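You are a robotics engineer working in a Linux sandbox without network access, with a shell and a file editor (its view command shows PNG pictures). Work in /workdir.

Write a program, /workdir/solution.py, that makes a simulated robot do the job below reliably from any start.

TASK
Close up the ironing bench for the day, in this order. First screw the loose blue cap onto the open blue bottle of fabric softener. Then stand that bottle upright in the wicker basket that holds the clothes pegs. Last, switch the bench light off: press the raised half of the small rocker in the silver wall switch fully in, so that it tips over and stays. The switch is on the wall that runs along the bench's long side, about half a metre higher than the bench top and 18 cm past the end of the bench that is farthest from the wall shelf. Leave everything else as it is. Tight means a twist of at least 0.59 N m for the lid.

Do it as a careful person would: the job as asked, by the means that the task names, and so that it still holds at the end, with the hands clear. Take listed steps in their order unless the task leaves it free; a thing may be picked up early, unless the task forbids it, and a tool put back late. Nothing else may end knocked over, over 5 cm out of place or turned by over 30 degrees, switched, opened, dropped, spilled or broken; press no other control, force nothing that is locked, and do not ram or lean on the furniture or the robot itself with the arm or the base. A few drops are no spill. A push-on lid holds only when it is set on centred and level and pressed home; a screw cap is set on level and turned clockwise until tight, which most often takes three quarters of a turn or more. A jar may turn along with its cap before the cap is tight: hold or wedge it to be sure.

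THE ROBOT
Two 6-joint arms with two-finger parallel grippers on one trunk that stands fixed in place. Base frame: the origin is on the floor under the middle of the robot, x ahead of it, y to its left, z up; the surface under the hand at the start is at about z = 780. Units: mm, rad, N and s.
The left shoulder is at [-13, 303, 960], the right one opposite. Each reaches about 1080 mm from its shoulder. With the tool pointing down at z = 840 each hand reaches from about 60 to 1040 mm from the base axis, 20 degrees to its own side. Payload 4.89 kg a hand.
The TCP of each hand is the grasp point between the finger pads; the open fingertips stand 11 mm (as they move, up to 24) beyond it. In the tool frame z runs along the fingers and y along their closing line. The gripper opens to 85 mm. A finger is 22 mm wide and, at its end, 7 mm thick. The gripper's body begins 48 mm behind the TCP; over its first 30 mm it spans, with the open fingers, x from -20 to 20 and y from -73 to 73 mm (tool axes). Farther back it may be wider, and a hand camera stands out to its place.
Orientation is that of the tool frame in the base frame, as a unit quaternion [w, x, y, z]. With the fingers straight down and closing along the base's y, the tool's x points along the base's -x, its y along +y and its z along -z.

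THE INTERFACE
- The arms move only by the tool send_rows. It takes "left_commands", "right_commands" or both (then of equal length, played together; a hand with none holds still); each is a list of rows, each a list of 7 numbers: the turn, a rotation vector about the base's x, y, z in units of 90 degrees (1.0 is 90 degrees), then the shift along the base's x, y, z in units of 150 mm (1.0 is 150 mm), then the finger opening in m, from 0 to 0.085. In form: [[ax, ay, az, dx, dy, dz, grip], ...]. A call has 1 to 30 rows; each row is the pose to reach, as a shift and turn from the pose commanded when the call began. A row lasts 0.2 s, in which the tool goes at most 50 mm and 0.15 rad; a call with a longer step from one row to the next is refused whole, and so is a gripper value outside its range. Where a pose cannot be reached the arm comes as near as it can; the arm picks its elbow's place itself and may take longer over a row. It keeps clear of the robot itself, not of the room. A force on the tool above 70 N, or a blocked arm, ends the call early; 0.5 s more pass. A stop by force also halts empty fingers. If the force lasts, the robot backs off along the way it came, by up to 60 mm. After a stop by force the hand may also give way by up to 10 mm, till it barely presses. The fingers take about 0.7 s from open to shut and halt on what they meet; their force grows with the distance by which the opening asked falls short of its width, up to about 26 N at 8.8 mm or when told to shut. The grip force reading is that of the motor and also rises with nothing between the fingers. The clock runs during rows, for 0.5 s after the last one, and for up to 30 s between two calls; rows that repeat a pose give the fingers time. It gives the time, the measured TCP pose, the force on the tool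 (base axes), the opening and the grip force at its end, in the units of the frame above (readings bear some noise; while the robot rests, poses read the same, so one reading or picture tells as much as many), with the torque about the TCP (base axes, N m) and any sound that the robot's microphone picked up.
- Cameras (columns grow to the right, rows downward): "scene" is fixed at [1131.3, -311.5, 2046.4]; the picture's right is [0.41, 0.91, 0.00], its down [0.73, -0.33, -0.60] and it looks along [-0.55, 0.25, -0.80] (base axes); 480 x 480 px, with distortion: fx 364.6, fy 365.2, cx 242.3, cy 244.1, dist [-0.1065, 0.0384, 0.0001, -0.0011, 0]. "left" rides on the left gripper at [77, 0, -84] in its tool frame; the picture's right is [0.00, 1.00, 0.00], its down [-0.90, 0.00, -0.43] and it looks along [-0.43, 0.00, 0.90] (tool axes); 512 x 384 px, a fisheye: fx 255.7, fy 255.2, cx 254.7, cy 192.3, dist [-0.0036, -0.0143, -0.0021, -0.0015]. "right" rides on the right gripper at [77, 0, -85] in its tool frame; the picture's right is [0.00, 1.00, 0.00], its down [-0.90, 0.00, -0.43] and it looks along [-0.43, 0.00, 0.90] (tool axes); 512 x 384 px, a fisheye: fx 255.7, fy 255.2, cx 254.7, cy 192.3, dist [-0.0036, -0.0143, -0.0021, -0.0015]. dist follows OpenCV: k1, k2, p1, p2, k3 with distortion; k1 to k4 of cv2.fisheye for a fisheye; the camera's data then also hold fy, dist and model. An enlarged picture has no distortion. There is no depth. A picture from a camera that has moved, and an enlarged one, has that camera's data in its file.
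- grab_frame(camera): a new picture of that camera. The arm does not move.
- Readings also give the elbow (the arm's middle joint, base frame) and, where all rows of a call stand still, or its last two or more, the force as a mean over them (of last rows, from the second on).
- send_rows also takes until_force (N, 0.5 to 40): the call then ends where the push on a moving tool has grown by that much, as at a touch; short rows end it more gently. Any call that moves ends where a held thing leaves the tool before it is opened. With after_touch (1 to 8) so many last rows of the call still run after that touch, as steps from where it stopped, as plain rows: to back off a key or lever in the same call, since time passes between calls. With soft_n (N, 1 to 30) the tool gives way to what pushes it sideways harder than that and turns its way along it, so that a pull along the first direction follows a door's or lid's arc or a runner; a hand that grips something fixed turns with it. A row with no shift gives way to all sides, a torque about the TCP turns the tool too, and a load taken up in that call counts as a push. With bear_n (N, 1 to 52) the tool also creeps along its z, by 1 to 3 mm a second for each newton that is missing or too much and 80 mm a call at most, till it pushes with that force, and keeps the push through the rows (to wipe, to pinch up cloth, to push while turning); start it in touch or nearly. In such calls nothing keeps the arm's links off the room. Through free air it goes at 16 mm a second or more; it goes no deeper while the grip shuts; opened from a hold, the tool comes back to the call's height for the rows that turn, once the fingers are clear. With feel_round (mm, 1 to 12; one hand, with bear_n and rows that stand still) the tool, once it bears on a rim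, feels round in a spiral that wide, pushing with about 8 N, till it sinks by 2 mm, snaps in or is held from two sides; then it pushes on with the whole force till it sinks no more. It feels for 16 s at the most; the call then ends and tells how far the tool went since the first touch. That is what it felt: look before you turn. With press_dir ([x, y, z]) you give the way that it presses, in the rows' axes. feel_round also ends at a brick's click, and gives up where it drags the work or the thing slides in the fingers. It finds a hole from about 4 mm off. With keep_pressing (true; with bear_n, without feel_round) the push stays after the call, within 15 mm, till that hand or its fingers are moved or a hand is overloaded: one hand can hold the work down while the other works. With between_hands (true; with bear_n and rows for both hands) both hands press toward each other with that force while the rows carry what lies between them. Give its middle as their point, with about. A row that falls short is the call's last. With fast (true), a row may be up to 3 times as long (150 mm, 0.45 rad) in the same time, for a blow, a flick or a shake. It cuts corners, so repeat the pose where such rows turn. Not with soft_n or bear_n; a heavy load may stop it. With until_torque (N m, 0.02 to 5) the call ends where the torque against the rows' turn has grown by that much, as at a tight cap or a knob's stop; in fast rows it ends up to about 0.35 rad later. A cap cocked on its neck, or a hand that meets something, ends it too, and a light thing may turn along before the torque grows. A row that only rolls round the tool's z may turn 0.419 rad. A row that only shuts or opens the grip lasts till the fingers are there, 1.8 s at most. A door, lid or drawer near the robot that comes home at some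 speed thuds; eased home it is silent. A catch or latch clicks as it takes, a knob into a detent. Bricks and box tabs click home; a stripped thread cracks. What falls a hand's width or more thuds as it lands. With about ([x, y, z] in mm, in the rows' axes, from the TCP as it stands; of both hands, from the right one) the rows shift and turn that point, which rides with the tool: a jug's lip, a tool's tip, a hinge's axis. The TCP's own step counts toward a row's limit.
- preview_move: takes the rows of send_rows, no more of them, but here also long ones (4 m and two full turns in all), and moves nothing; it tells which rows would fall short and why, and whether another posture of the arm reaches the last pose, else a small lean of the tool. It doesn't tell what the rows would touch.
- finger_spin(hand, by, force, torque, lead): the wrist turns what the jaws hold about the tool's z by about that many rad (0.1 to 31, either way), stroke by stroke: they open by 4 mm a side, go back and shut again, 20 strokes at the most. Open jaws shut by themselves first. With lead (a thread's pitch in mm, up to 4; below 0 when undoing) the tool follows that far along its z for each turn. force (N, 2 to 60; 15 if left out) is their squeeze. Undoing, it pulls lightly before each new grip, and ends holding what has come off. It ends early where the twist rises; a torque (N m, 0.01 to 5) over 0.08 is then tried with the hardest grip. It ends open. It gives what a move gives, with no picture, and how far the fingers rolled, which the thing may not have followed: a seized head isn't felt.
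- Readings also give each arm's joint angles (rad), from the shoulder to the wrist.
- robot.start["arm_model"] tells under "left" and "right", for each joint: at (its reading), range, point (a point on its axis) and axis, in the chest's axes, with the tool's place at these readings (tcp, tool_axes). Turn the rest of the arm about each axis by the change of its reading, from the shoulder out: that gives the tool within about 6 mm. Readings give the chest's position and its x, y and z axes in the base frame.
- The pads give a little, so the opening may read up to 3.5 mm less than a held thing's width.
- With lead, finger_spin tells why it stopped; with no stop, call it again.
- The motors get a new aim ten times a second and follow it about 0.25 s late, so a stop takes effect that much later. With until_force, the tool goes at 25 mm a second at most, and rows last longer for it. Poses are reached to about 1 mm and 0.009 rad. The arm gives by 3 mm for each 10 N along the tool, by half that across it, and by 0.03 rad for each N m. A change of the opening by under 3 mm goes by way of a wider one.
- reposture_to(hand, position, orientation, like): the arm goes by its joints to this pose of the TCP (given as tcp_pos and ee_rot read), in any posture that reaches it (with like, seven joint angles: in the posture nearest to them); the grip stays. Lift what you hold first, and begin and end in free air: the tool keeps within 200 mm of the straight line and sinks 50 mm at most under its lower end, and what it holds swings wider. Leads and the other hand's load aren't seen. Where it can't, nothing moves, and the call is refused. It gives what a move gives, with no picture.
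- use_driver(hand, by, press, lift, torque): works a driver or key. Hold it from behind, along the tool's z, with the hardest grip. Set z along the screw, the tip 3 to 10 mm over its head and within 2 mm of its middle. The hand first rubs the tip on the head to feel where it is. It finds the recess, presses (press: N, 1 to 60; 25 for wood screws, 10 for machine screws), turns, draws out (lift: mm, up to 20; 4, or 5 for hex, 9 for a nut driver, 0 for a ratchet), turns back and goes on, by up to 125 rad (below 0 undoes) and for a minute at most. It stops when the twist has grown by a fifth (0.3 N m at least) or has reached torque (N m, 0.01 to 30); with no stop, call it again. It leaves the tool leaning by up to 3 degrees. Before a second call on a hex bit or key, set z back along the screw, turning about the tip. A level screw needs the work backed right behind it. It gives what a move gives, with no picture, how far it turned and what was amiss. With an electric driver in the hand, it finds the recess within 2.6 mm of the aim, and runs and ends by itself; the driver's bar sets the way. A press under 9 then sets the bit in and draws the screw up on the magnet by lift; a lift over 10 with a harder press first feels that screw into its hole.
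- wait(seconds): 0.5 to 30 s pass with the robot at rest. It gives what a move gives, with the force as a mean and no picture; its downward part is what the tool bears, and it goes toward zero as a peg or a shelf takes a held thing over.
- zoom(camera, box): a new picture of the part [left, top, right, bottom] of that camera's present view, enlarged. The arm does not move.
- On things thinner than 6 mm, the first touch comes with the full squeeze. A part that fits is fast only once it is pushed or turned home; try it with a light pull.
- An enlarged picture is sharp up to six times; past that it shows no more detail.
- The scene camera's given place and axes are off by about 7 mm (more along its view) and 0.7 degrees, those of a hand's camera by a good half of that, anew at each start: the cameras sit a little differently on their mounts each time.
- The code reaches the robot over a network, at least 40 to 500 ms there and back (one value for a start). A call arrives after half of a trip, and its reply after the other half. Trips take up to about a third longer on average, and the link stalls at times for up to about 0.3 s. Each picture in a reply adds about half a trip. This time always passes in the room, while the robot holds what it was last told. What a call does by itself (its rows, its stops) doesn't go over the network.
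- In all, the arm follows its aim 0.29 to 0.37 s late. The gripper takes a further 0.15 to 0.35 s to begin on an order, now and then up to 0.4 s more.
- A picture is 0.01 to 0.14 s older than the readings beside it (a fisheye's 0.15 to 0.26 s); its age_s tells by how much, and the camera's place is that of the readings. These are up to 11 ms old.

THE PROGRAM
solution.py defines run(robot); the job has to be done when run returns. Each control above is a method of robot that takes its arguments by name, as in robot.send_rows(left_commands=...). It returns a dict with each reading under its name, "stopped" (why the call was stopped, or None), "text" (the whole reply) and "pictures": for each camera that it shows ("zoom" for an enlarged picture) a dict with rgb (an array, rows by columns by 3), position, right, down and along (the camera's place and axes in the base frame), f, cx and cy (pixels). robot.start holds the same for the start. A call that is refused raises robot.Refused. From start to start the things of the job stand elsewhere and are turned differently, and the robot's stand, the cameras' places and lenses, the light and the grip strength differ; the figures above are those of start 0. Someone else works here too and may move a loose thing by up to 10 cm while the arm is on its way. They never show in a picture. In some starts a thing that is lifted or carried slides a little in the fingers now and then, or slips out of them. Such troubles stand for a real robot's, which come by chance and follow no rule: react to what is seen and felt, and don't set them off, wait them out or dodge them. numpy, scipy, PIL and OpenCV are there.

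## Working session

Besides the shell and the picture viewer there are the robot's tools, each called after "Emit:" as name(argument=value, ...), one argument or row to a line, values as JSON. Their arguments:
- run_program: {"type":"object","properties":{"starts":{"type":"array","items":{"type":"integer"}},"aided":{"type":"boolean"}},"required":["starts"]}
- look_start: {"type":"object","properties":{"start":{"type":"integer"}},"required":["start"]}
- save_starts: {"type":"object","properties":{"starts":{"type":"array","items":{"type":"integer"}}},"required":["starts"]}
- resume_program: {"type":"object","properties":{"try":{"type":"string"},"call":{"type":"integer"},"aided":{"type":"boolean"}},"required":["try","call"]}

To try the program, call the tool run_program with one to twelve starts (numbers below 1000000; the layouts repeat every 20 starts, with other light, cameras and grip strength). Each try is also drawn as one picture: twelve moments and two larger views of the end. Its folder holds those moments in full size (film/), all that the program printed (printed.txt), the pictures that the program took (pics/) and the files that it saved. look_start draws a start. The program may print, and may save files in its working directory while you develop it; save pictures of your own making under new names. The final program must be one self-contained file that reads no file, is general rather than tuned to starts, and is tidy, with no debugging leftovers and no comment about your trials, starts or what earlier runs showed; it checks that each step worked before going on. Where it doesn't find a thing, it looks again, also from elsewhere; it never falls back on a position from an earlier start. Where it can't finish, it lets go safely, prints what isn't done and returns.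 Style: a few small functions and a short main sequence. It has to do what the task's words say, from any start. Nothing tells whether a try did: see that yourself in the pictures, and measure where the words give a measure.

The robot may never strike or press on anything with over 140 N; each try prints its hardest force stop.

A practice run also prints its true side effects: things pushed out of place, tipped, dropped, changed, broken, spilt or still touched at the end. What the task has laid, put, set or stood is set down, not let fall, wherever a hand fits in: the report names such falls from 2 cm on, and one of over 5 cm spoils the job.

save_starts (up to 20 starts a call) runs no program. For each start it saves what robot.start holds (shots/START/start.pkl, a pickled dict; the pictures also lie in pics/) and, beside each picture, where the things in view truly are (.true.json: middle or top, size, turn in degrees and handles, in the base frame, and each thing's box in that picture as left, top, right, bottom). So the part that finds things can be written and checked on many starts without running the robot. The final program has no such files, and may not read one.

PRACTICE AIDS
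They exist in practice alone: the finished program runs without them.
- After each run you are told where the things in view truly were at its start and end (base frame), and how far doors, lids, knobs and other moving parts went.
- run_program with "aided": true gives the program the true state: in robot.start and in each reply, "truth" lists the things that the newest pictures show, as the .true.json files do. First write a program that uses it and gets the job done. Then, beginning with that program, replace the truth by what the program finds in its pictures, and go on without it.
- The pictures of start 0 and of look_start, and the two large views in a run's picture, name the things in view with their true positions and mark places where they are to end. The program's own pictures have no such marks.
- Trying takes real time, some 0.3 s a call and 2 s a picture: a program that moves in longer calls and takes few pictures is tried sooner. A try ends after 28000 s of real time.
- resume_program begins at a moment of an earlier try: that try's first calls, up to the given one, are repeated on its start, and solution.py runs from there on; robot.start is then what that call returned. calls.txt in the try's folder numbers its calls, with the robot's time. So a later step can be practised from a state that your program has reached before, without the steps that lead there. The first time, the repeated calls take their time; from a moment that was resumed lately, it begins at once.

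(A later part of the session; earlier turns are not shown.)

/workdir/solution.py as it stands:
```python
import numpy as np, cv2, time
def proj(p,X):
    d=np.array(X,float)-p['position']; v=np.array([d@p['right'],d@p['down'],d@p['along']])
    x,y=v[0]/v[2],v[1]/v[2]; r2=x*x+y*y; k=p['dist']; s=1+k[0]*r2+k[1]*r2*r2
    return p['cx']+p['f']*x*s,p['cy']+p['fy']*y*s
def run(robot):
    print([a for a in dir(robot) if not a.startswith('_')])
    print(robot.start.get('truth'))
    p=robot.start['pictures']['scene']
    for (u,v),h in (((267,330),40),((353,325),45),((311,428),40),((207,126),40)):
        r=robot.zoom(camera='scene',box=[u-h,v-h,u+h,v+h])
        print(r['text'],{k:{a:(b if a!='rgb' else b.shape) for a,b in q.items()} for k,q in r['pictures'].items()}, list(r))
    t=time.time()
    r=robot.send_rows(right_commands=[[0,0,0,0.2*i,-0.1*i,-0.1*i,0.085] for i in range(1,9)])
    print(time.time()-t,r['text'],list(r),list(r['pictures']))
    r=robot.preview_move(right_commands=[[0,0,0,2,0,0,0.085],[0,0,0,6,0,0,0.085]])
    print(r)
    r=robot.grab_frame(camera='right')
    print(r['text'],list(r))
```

Emit:
run_program(
  starts=[13],
  aided=true,
)

```text
start 13: the program ran to its end; ended at 3 s after 7 calls; force stops 0; side effects: none; picture: runs/002_start13/film.png
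truly, at the start (base frame, mm): fabric softener middle [680.0, -260.0, 918.0], turned 143.0 degrees; wicker basket middle [999.0, -274.0, 832.0], turned -135.0 degrees; bench light switch rocker middle [633.0, 378.0, 1343.0], turned to 7.0 degrees (shut -7.0, open 7.0)
truly, at the end (base frame, mm): fabric softener middle [680.0, -260.0, 918.0], turned 143.0 degrees; wicker basket middle [999.0, -274.0, 832.0], turned -135.0 degrees; bench light switch rocker middle [633.0, 378.0, 1343.0], turned to 7.0 degrees (shut -7.0, open 7.0)
truly, parts that move: bench light switch rocker turns from -7 (shut) to 7 (open) degrees: 7 at the start, 7 to 7 on the way, 7 at the end
7, -0.2706,  0.    ]), 'down': array([-0.1694, -0.6028, -0.7797]), 'along': array([ 0.211 ,  0.7506, -0.6261]), 'f': 2019.7, 'cx': 447.7, 'cy': 931.2, 'age_s': 0.023, 'rgb': (480, 480, 3)}} ['stopped', 'text', '5.75 times; it has an f, cx and cy of its own', 'truth', 'pictures']
1.5037147998809814 time: 2.6
left_tcp_pos: [380.4, 75.0, 1426.4]
left_ee_rot: [0.0, 0.0, 1.0, 0.0]
left_contact_force: [-0.5, 0.7, 0.5]
left_wrist_torque: [-0.02, -0.01, -0.03]
left_grip_width: 85.0
left_grasp_force: 0.0
left_joint angles: [0.534, 0.216, 0.0, 0.51, 0.726, 1.571, 0.532]
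left_elbow: [134.2, 366.8, 1374.7]
right_tcp_pos: [548.2, -358.6, 1306.6]
right_ee_rot: [-0.001, 0.0, 1.0, 0.001]
right_contact_force: [-0.2, 0.1, 0.2]
right_wrist_torque: [-0.01, -0.01, 0.02]
right_grip_width: 85.2
right_grasp_force: 0.0
right_joint angles: [-0.15, 0.044, 0.0, 1.096, 1.136, 1.571, -0.15]
right_elbow: [78.9, -414.5, 1385.1]
right joints allow a turn about the tool's z of: [3.142, -2.793]
chest position: [-0.1, 0.1, 960.2]
chest axes: [[1.0, 0.0, 0.0001], [0.0, 1.0, 0.0], [-0.0001, 0.0, 1.0]] ['stopped', 'text', 'time', 'left_tcp_pos', 'left_ee_rot', 'left_contact_force', 'left_wrist_torque', 'left_grip_width', 'left_grasp_force', 'left_joint angles', 'left_elbow', 'right_tcp_pos', 'right_ee_rot', 'right_contact_force', 'right_wrist_torque', 'right_grip_width', 'right_grasp_force', 'right_joint angles', 'right_elbow', "right joints allow a turn about the tool's z of", 'chest position', 'chest axes', 'truth', 'pictures'] []
{'stopped': None, 'text': 'right hand would fall short: row 1, 2 (row 1: joint 3 at its end (1 is at the shoulder); short by 108.0 mm and 0.0 rad; no clear posture reaches the last pose from here)', 'right hand would fall short': 'row 1, 2 (row 1: joint 3 at its end (1 is at the shoulder); short by 108.0 mm and 0.0 rad; no clear posture reaches the last pose from here)', 'truth': [{'name': 'fabric softener', 'centre': [680.0, -260.0, 918.0], 'size': [112.0, 66.0, 263.0], 'yaw': 143.0, 'tilt': 0, 'foot_top_z': [787.0, 1050.0]}, {'name': 'wicker basket', 'centre': [999.0, -274.0, 832.0], 'size': [260.0, 190.0, 90.0], 'yaw': -135.0, 'tilt': 0, 'foot_top_z': [787.0, 877.0]}, {'name': 'bench light switch rocker', 'centre': [633.0, 378.0, 1343.0], 'handles': [[633.0, 379.0, 1323.0]], 'moves': 'turns', 'axis': [0.71, -0.71, 0.0], 'pivot': [634.0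, 379.0, 1343.0], 'now': 7.0, 'shut_open': [-7.0, 7.0]}], 'pictures': {}}
taken ['stopped', 'text', 'taken', 'truth', 'pictures']
```

```bash
cd /workdir; ls -R runs/002_start13; head -c 3500 runs/002_start13/printed.txt; cat runs/002_start13/calls.txt; cat > dev/mont.py <<'E'
import sys,cv2,numpy as np,os
out=sys.argv[1]; n=int(sys.argv[2]); fs=sys.argv[3:]
ims=[cv2.imread(f) for f in fs]
H=max(i.shape[0] for i in ims); W=max(i.shape[1] for i in ims)
o=np.zeros(((len(ims)+n-1)//n*H,n*W,3),np.uint8)
for k,(i,f) in enumerate(zip(ims,fs)):
    i=i.copy(); cv2.putText(i,f.replace('runs/','').replace('pics/',''),(3,14),0,.45,(0,255,0),1)
    o[k//n*H:k//n*H+i.shape[0],k%n*W:k%n*W+i.shape[1]]=i
s=float(os.environ.get('S',1))
if s!=1: o=cv2.resize(o,None,fx=s,fy=s,interpolation=cv2.INTER_AREA if s<1 else cv2.INTER_CUBIC)
cv2.imwrite(out,o)
E
python3 dev/mont.py v/a.png 2 runs/002_start13/pics/*zoom*.png
```

```text
runs/002_start13:
calls.txt
film
film.png
pics
printed.txt
solution.py

runs/002_start13/film:
00_0s.png
01_0s.png
02_0s.png
03_0s.png
04_0s.png
05_0s.png
06_3s.png
07_3s.png
08_3s.png
09_3s.png
10_3s.png
11_3s.png

runs/002_start13/pics:
000_left.json
000_left.png
000_right.json
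000_right.png
000_scene.json
000_scene.png
001_zoom.json
001_zoom.png
002_zoom.json
002_zoom.png
003_zoom.json
003_zoom.png
004_zoom.json
004_zoom.png
007_right.json
007_right.png
['Refused', 'start']
[{'name': 'fabric softener', 'centre': [680.0, -260.0, 918.0], 'size': [112.0, 66.0, 263.0], 'yaw': 143.0, 'tilt': 0, 'foot_top_z': [787.0, 1050.0]}, {'name': 'wicker basket', 'centre': [999.0, -274.0, 832.0], 'size': [260.0, 190.0, 90.0], 'yaw': -135.0, 'tilt': 0, 'foot_top_z': [787.0, 877.0]}, {'name': 'bench light switch rocker', 'centre': [633.0, 378.0, 1343.0], 'handles': [[633.0, 379.0, 1323.0]], 'moves': 'turns', 'axis': [0.71, -0.71, 0.0], 'pivot': [634.0, 379.0, 1343.0], 'now': 7.0, 'shut_open': [-7.0, 7.0]}]
5.86 times; it has an f, cx and cy of its own {'zoom': {'position': array([ 418.4, -925.6, 1820.7]), 'right': array([ 0.9627, -0.2706,  0.    ]), 'down': array([-0.1694, -0.6028, -0.7797]), 'along': array([ 0.211 ,  0.7506, -0.6261]), 'f': 2056.4, 'cx': 92.1, 'cy': -269.1, 'age_s': 0.031, 'rgb': (480, 480, 3)}} ['stopped', 'text', '5.86 times; it has an f, cx and cy of its own', 'truth', 'pictures']
5.04 times; it has an f, cx and cy of its own {'zoom': {'position': array([ 418.4, -925.6, 1820.7]), 'right': array([ 0.9627, -0.2706,  0.    ]), 'down': array([-0.1694, -0.6028, -0.7797]), 'along': array([ 0.211 ,  0.7506, -0.6261]), 'f': 1770.5, 'cx': -333.4, 'cy': -178.9, 'age_s': 0.054, 'rgb': (480, 480, 3)}} ['stopped', 'text', '5.04 times; it has an f, cx and cy of its own', 'truth', 'pictures']
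5.43 times; it has an f, cx and cy of its own {'zoom': {'position': array([ 418.4, -925.6, 1820.7]), 'right': array([ 0.9627, -0.2706,  0.    ]), 'down': array([-0.1694, -0.6028, -0.7797]), 'along': array([ 0.211 ,  0.7506, -0.6261]), 'f': 1905.6, 'cx': -149.9, 'cy': -794.6, 'age_s': 0.033, 'rgb': (480, 480, 3)}} ['stopped', 'text', '5.43 times; it has an f, cx and cy of its own', 'truth', 'pictures']
5.75 times; it has an f, cx and cy of its own {'zoom': {'position': array([ 418.4, -925.6, 1820.7]), 'right': array([ 0.9627, -0.2706,  0.    ]), 'down': array([-0.1694, -0.6028, -0.7797]), 'along': array([ 0.211 ,  0.7506, -0.6261]), 'f': 2019.7, 'cx': 447.7, 'cy': 931.2, 'age_s': 0.023, 'rgb': (480, 480, 3)}} ['stopped', 'text', '5.75 times; it has an f, cx and cy of its own', 'truth', 'pictures']
1.5037147998809814 time: 2.6
left_tcp_pos: [380.4, 75.0, 1426.4]
left_ee_rot: [0.0, 0.0, 1.0, 0.0]
left_contact_force: [-0.5, 0.7, 0.5]
left_wrist_torque: [-0.02, -0.01, -0.03]
left_grip_width: 85.0
left_grasp_force: 0.0
left_joint angles: [0.534, 0.216, 0.0, 0.51, 0.726, 1.571, 0.532]
left_elbow: [134.2, 366.8, 1374.7]
right_tcp_pos: [548.2, -358.6, 1306.6]
right_ee_rot: [-0.001, 0.0, 1.0, 0.001]
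right_contact_force: [-0.2, 0.1, 0.2]
right_wrist_torque: [-0.01, -0.01, 0.02]
right_grip_width: 85.2
right_grasp_force: 0.0
right_joint angles: [-0.15, 0.044, 0.0, 1.096, 1.136, 1.571, -0.15]
right_elbow: [78.9, -414.5, 1385.1]
right joints allow a turn about the tool's z of: [3.142, -2.793]
chest position: [-0.1, 0.1, 960.2]
chest axes: [[1.0, 0.0, 0.0001], [0.0, 1.0, 0.0], [-0.0001, 0.0, 1.0]] ['stopped', 'text', 'time', 'left_tcp_pos', 'left_ee_rot', 'left_contact_force', 'left_wrist_torque', 'left_grip_width', 'left_grasp_force', 'left_joint angles', 'left_elbow', 'right_tcp_pos', 'right_ee_rot', 'right_contact_force', 'right_wrist_torque', 'right_grip_width', 'right_grasp_force', 'right_joint angles', 'right_elbow', "right joints allow a turn about the tool's z of", 'chest position', 'chest axes', 'truth', 'pictures'] []
{'stopped': None, 'text': 'right hand would fall short: row 1, 2 (row 1: joint 3 at its end (1 is a1 0.1 s zoom
2 0.1 s zoom
3 0.2 s zoom
4 0.3 s zoom
5 2.6 s send_rows
6 2.7 s preview_move
7 2.7 s grab_frame
```

View /workdir/v/a.png

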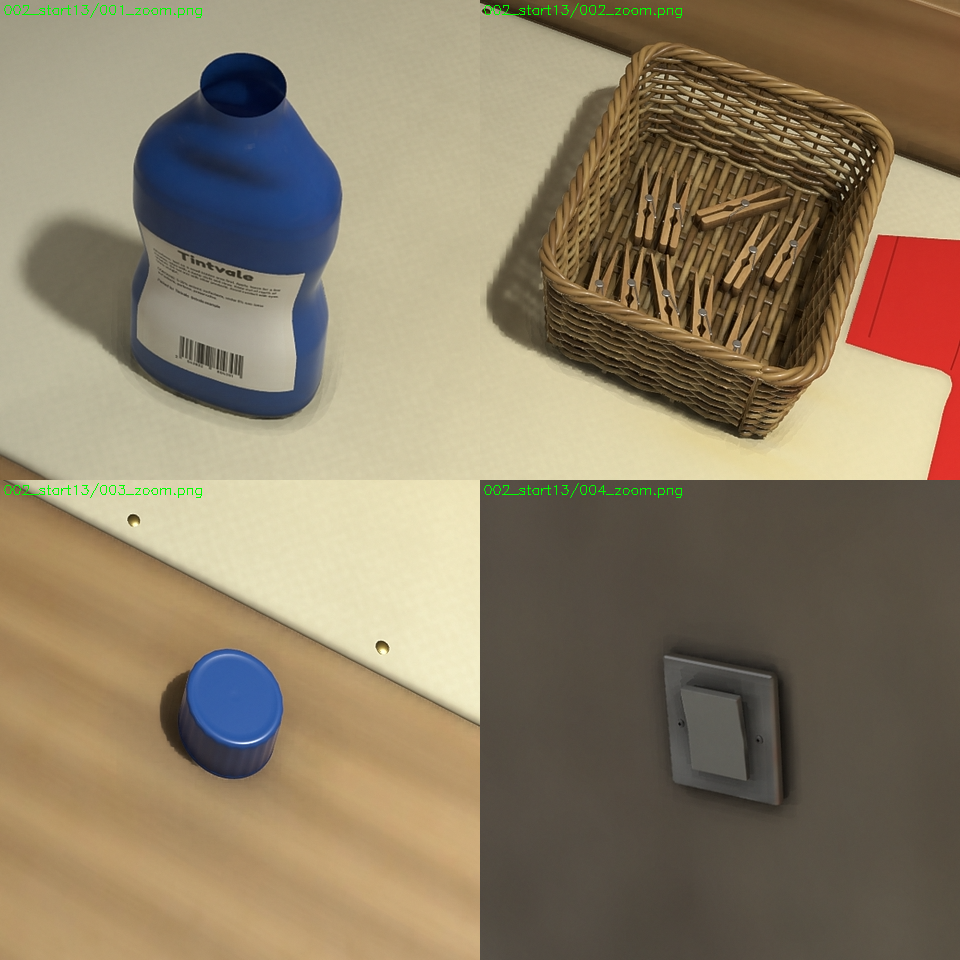

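```bash
cd /workdir; cat > dev/lib.py <<'E'
import numpy as np, cv2, time, json
from scipy.spatial.transform import Rotation as Rot
np.set_printoptions(precision=2,suppress=True,linewidth=160)
UP=np.array([0,0,1.])
def axes(p): return np.array([p['right'],p['down'],p['along']],float)
def project(p,X):
    v=(np.asarray(X,float)-p['position'])@axes(p).T
    k=p.get('dist',np.zeros(5)); r=np.hypot(v[...,0],v[...,1])+1e-9
    if p.get('model')=='fisheye':
        t=np.arctan2(r,v[...,2]); s=t*(1+k[0]*t**2+k[1]*t**4+k[2]*t**6+k[3]*t**8)
    else:
        t=r/v[...,2]; s=t*(1+k[0]*t**2+k[1]*t**4)
    return v[...,:2]*(s/r)[...,None]*[p['f'],p.get('fy',p['f'])]+[p['cx'],p['cy']]
def rays(p,uv):
    q=(np.asarray(uv,float)-[p['cx'],p['cy']])/[p['f'],p.get('fy',p['f'])]
    s=np.linalg.norm(q,axis=-1)+1e-9; k=p.get('dist',np.zeros(5)); t=s
    fish=p.get('model')=='fisheye'
    for _ in range(10):
        t=s/(1+k[0]*t**2+k[1]*t**4+(k[2]*t**6+k[3]*t**8 if fish else 0))
    if not fish: t=np.arctan(t)
    return np.concatenate([q*(np.sin(t)/s)[...,None],np.cos(t)[...,None]],-1)@axes(p)
def on_z(p,uv,z):
    d=rays(p,uv); return p['position']+d*((z-p['position'][2])/d[...,2])[...,None]
def load(f):
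    f=f.replace('.png','')
    p={k:(np.array(v) if isinstance(v,list) else v) for k,v in json.load(open(f+'.json')).items()}
    p['rgb']=cv2.imread(f+'.png')[:,:,::-1].copy(); return p
def aim(az,tilt=0,roll=0):
    return Rot.from_euler('ZYZ',[az,180-tilt,roll],degrees=True)
class Arm:
    def __init__(s,robot,side,st):
        s.r=robot; s.side=side; s.st=st; s.grip=85. if st['last'][side+'_grasp_force']<3 else 0.
    def get(s,k): return np.array(s.st['last'][s.side+'_'+k])
    @property
    def pos(s): return s.get('tcp_pos')
    @property
    def rot(s): return Rot.from_quat(s.get('ee_rot'),scalar_first=True)
    def show(s,tag=''):
        r=s.st['last']
        ex=[l for l in r['text'].split('\n') if not l.startswith(('left_','right_','chest','time','left joints','right joints'))]
        print(tag,r['time'],s.side,s.pos,'F',s.get('contact_force'),'T',s.get('wrist_torque'),'w',s.get('grip_width'),s.get('grasp_force'),'eul',s.rot.as_euler('ZYX',degrees=True),r['stopped'],ex)
    def rows(s,rows,**kw):
        r=s.r.send_rows(**{s.side+'_commands':[[float(x) for x in w] for w in rows]},**kw); s.st['last']=r; s.show(); return r
    def go(s,pos=None,rot=None,grip=None,step=40,hold=2,turn=None,astep=.14,**kw):
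        if grip is not None: s.grip=grip
        d=np.zeros(3) if pos is None else np.array(pos,float)-s.pos
        w=np.zeros(3) if rot is None else (rot*s.rot.inv()).as_rotvec()
        if turn is not None: w=np.array(turn,float)
        n=int(max(np.linalg.norm(d)/step,np.linalg.norm(w)/astep))+1
        ts=list(np.arange(1,n+1)/n)+[1]*hold; t0=0
        while ts:
            c,ts=ts[:30],ts[30:]
            r=s.rows([[*(w*(t-t0)/(np.pi/2)),*(d*(t-t0)/150),s.grip/1000] for t in c],**kw); t0=c[-1]
            if r['stopped']: break
        return r
    def cam(s):
        p=dict(s.st['cams'][s.side]); R=s.rot
        for k in('right','down','along'): p[k]=R.apply(p[k])
        p['position']=s.pos+R.apply(p['position']); return p
    def zoom(s,X,rad):
        return zoom(s.r,s.side,s.cam(),X,rad)
def zoom(robot,name,p,X,rad):
    u,v=project(p,X); h=p['f']*rad/np.linalg.norm(np.array(X)-p['position'])
    W,H=(480,480) if name=='scene' else (512,384)
    return robot.zoom(camera=name,box=[int(max(0,u-h)),int(max(0,v-h)),int(min(W,u+h)),int(min(H,v+h))])['pictures']['zoom']
def setup(robot):
    st={'last':robot.start,'cams':{}}
    A=[Arm(robot,n,st) for n in('left','right')]
    for a in A:
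        if a.side in robot.start['pictures']:
            p=dict(robot.start['pictures'][a.side]); R=a.rot.inv()
            for k in('right','down','along'): p[k]=R.apply(p[k])
            p['position']=R.apply(p['position']-a.pos)
        else: p=dict(position=np.array([77,0,-84.]),right=np.array([0,1.,0]),down=np.array([-.9026,0,-.4305]),along=np.array([-.4305,0,.9026]),f=255.7,fy=255.2,cx=255,cy=192,dist=np.array([-.0036,-.0143,-.0021,-.0015]),model='fisheye')
        st['cams'][a.side]=p
    return A
E
python3 - <<'E'
import sys; sys.path.insert(0,'/workdir/dev')
from lib import *
p=load('/workdir/runs/002_start13/pics/001_zoom')
for z in (1020,1030,1040,1050): print(z,on_z(p,[[243,85],[200,85],[287,85]],z))
p=load('/workdir/runs/002_start13/pics/003_zoom')
for z in (810,815,820): print(z,on_z(p,[[234,217],[186,217],[283,217]],z))
print(on_z(p,[[232,299]],780))
E
```

```text
1020 [[ 684.27 -265.39 1020.  ]
 [ 663.07 -259.43 1020.  ]
 [ 705.96 -271.49 1020.  ]]
1030 [[ 680.95 -273.64 1030.  ]
 [ 660.01 -267.75 1030.  ]
 [ 702.37 -279.66 1030.  ]]
1040 [[ 677.63 -281.88 1040.  ]
 [ 656.96 -276.07 1040.  ]
 [ 698.78 -287.83 1040.  ]]
1050 [[ 674.31 -290.13 1050.  ]
 [ 653.9  -284.39 1050.  ]
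 [ 695.19 -296.   1050.  ]]
810 [[ 724.54 -560.11  810.  ]
 [ 700.97 -553.49  810.  ]
 [ 748.6  -566.88  810.  ]]
815 [[ 723.03 -561.92  815.  ]
 [ 699.58 -555.33  815.  ]
 [ 746.96 -568.65  815.  ]]
820 [[ 721.51 -563.73  820.  ]
 [ 698.18 -557.17  820.  ]
 [ 745.33 -570.42  820.  ]]
[[ 715.73 -585.9   780.  ]]
```

```bash
cd /workdir; cat > dev/e1.py <<'E'
def run(robot):
    L,R=setup(robot)
    B=np.array(robot.start['truth'][0]['centre']); N=np.array([B[0],B[1],1018]); C=np.array([722,-553,815.])
    def view(A,X,az,tilt,dist,rad,roll=0):
        r=aim(az,tilt,roll); look=r.apply([-.2,0,.98])
        A.go(X-look*dist-r.apply([77,0,-84]),r); A.zoom(X,rad)
    view(L,B,-37,60,380,160)
    view(L,B,-37,72,380,160)
    L.go([380,75,1300],aim(-20))
    view(R,N,0,0,220,70)
    view(R,N,90,0,220,70)
    view(R,N,-90,0,220,70)
    view(R,N,0,40,220,60)
    view(R,B,53,50,380,160)
    view(R,B,53,72,380,160)
    view(R,C,0,0,400,60)
    view(R,C,0,0,220,50)
    view(R,C,90,0,220,50)
    view(R,C,-90,0,220,50)
    view(R,C,0,50,220,50)
E
cat dev/lib.py dev/e1.py > solution.py
```

```text
(no output)
```

Emit:
run_program(
  starts=[13],
  aided=true,
)

```text
start 13: the program ran to its end; ended at 46 s after 27 calls; force stops 0; side effects: none; picture: runs/003_start13/film.png
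truly, at the start (base frame, mm): fabric softener middle [680.0, -260.0, 918.0], turned 143.0 degrees; wicker basket middle [999.0, -274.0, 832.0], turned -135.0 degrees; bench light switch rocker middle [633.0, 378.0, 1343.0], turned to 7.0 degrees (shut -7.0, open 7.0)
truly, at the end (base frame, mm): fabric softener middle [680.0, -260.0, 918.0], turned 143.0 degrees; wicker basket middle [999.0, -274.0, 832.0], turned -135.0 degrees; bench light switch rocker middle [633.0, 378.0, 1343.0], turned to 7.0 degrees (shut -7.0, open 7.0); lid middle [721.0, -552.0, 798.0], turned 45.0 degrees; clothes peg middle [919.0, -274.0, 800.0], turned -129.0 degrees; clothes peg middle [985.0, -343.0, 800.0], turned -137.0 degrees; clothes peg middle [941.0, -279.0, 800.0], turned -122.0 degrees; clothes peg middle [976.0, -315.0, 800.0], turned -122.0 degrees; clothes peg middle [960.0, -294.0, 800.0], turned -111.0 degrees
truly, parts that move: bench light switch rocker turns from -7 (shut) to 7 (open) degrees: 7 at the start, 7 to 7 on the way, 7 at the end
 3.3 left [ 480.8 -109.6 1063.7] F [ 0.3 -0.3 -0.4] T [ 0.03 -0.01  0.  ] w 85.0 0.0 eul [142.72  59.68 179.72] None []
 4.8 left [ 461.8  -95.3 1007.8] F [0.9 0.2 0.3] T [0.   0.01 0.03] w 85.0 0.0 eul [ 143.41   72.37 -179.44] None []
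 8.0 left [ 379.9   74.1 1299.7] F [ 0.3 -1.  -0.8] T [-0.02 -0.03  0.03] w 85.0 0.0 eul [159.96  -0.25 179.93] None []
 11.7 right [ 712.6 -259.3 1150. ] F [-0.9  0.6  0.9] T [ 0.06 -0.01  0.02] w 85.2 0.1 eul [180.   0. 180.] None []
 15.3 right [ 680.5 -227.  1149. ] F [ 0.7  0.8 -0.8] T [0.02 0.   0.  ] w 85.2 0.1 eul [ -90.16    0.   -179.84] None []
 21.0 right [ 680.  -293.5 1150.1] F [-0.5 -0.2 -0.2] T [-0.03 -0.03 -0.01] w 85.2 0.1 eul [  90.16    0.   -180.  ] None []
 24.8 right [ 621.  -260.5 1140.1] F [0.1 0.6 0. ] T [ 0.   -0.01 -0.02] w 85.2 0.1 eul [179.71  39.98 179.53] None []
 27.4 right [ 546.3 -436.  1103.4] F [ 0.2 -0.2  0.1] T [ 0.   -0.02  0.01] w 85.2 0.0 eul [-126.81   49.9  -179.74] None []
 29.2 right [ 517.9 -479.  1007.5] F [ 0.8 -0.4 -0.2] T [ 0.03  0.02 -0.03] w 85.2 0.2 eul [-126.71   72.13 -179.69] None []
 32.5 right [ 714.9 -552.  1125.6] F [ 0.6 -0.2 -0.2] T [ 0.01 -0.01  0.02] w 85.2 0.1 eul [ 179.89   -0.11 -180.  ] None []
 34.7 right [ 756.3 -554.6  944.1] F [0.3 0.4 0.1] T [ 0.05  0.03 -0.01] w 85.2 0.1 eul [-180.     -0.11  179.89] None []
 38.3 right [ 722.5 -518.3  947.2] F [-0.6 -0.2 -0.5] T [ 0.   -0.01 -0.02] w 85.2 0.0 eul [ -89.84    0.08 -179.92] None []
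 40.8 right [ 722.6 -541.1  947.1] F [ 0.7 -0.3 -0.1] T [-0.01  0.01  0.01] w 85.2 0.1 eul [ -26.49    0.14 -179.91] None ['right hand out of reach, approached as far as the arm can: row 9 (row 9: joint 6 at its end (1 is at the shoulder); short by 4.0 mm and 0.122 rad)']
 46.0 right [ 643.  -554.6  924.7] F [0.1 0.8 0.1] T [-0.03 -0.01  0.  ] w 85.2 0.1 eul [179.93  50.16 179.59] None []
```

```bash
cd /workdir; S=0.8 python3 dev/mont.py v/a.png 4 $(ls runs/003_start13/pics/*zoom*.png | sed -e '12d'); cat runs/003_start13/pics/002_zoom.json
```

```text
{"position": [391.7, -42.0, 1040.6], "right": [0.6028, 0.7978, 0.0026], "down": [0.0636, -0.0513, 0.9966], "along": [0.7953, -0.6007, -0.0816], "f": 474.3, "cx": 257.8, "cy": 414.2, "age_s": 0.247}
```

View /workdir/v/a.png

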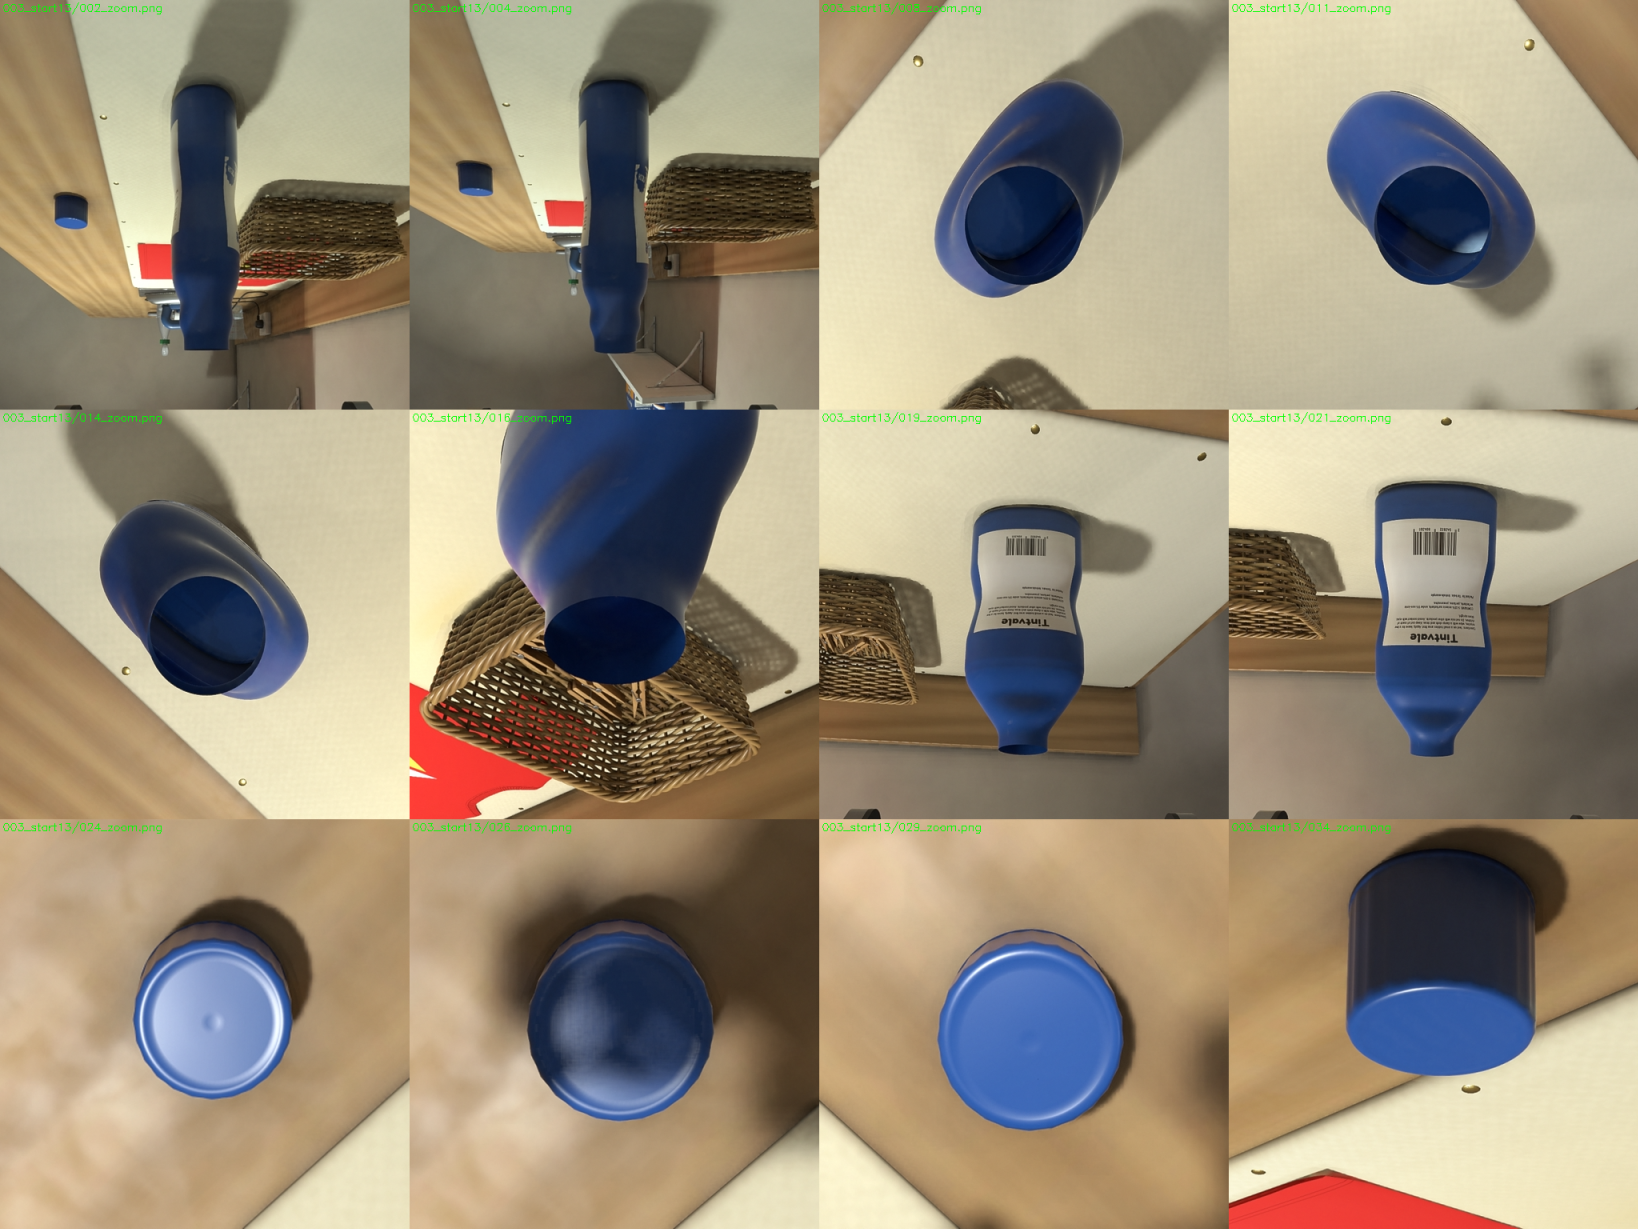

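```bash
cd /workdir; cat > dev/e2.py <<'E'
def run(robot):
    L,R=setup(robot)
    p=robot.start['pictures']['scene']
    T={t['name']:t for t in robot.start['truth']}
    for n,rad in (('wicker basket',200),('fabric softener',200),('bench light switch rocker',150)):
        zoom(robot,'scene',p,T[n]['centre'],rad)
    K=np.array(T['wicker basket']['centre'])
    A=L if K[1]>100 else R
    base=np.array([60,420 if A is L else -420]); az=np.degrees(np.arctan2(*(K[:2]-base)[::-1]))
    d=np.linalg.norm(K[:2]-base); u=np.append((K[:2]-base)/d,0)
    A.go([*(K-u*max(0,d-790))[:2],1150],aim(az,0))
    A.zoom(K,170)
    for t in robot.grab_frame(camera=A.side)['truth']: print(t)
E
cat dev/lib.py dev/e2.py > solution.py
```

```text
(no output)
```

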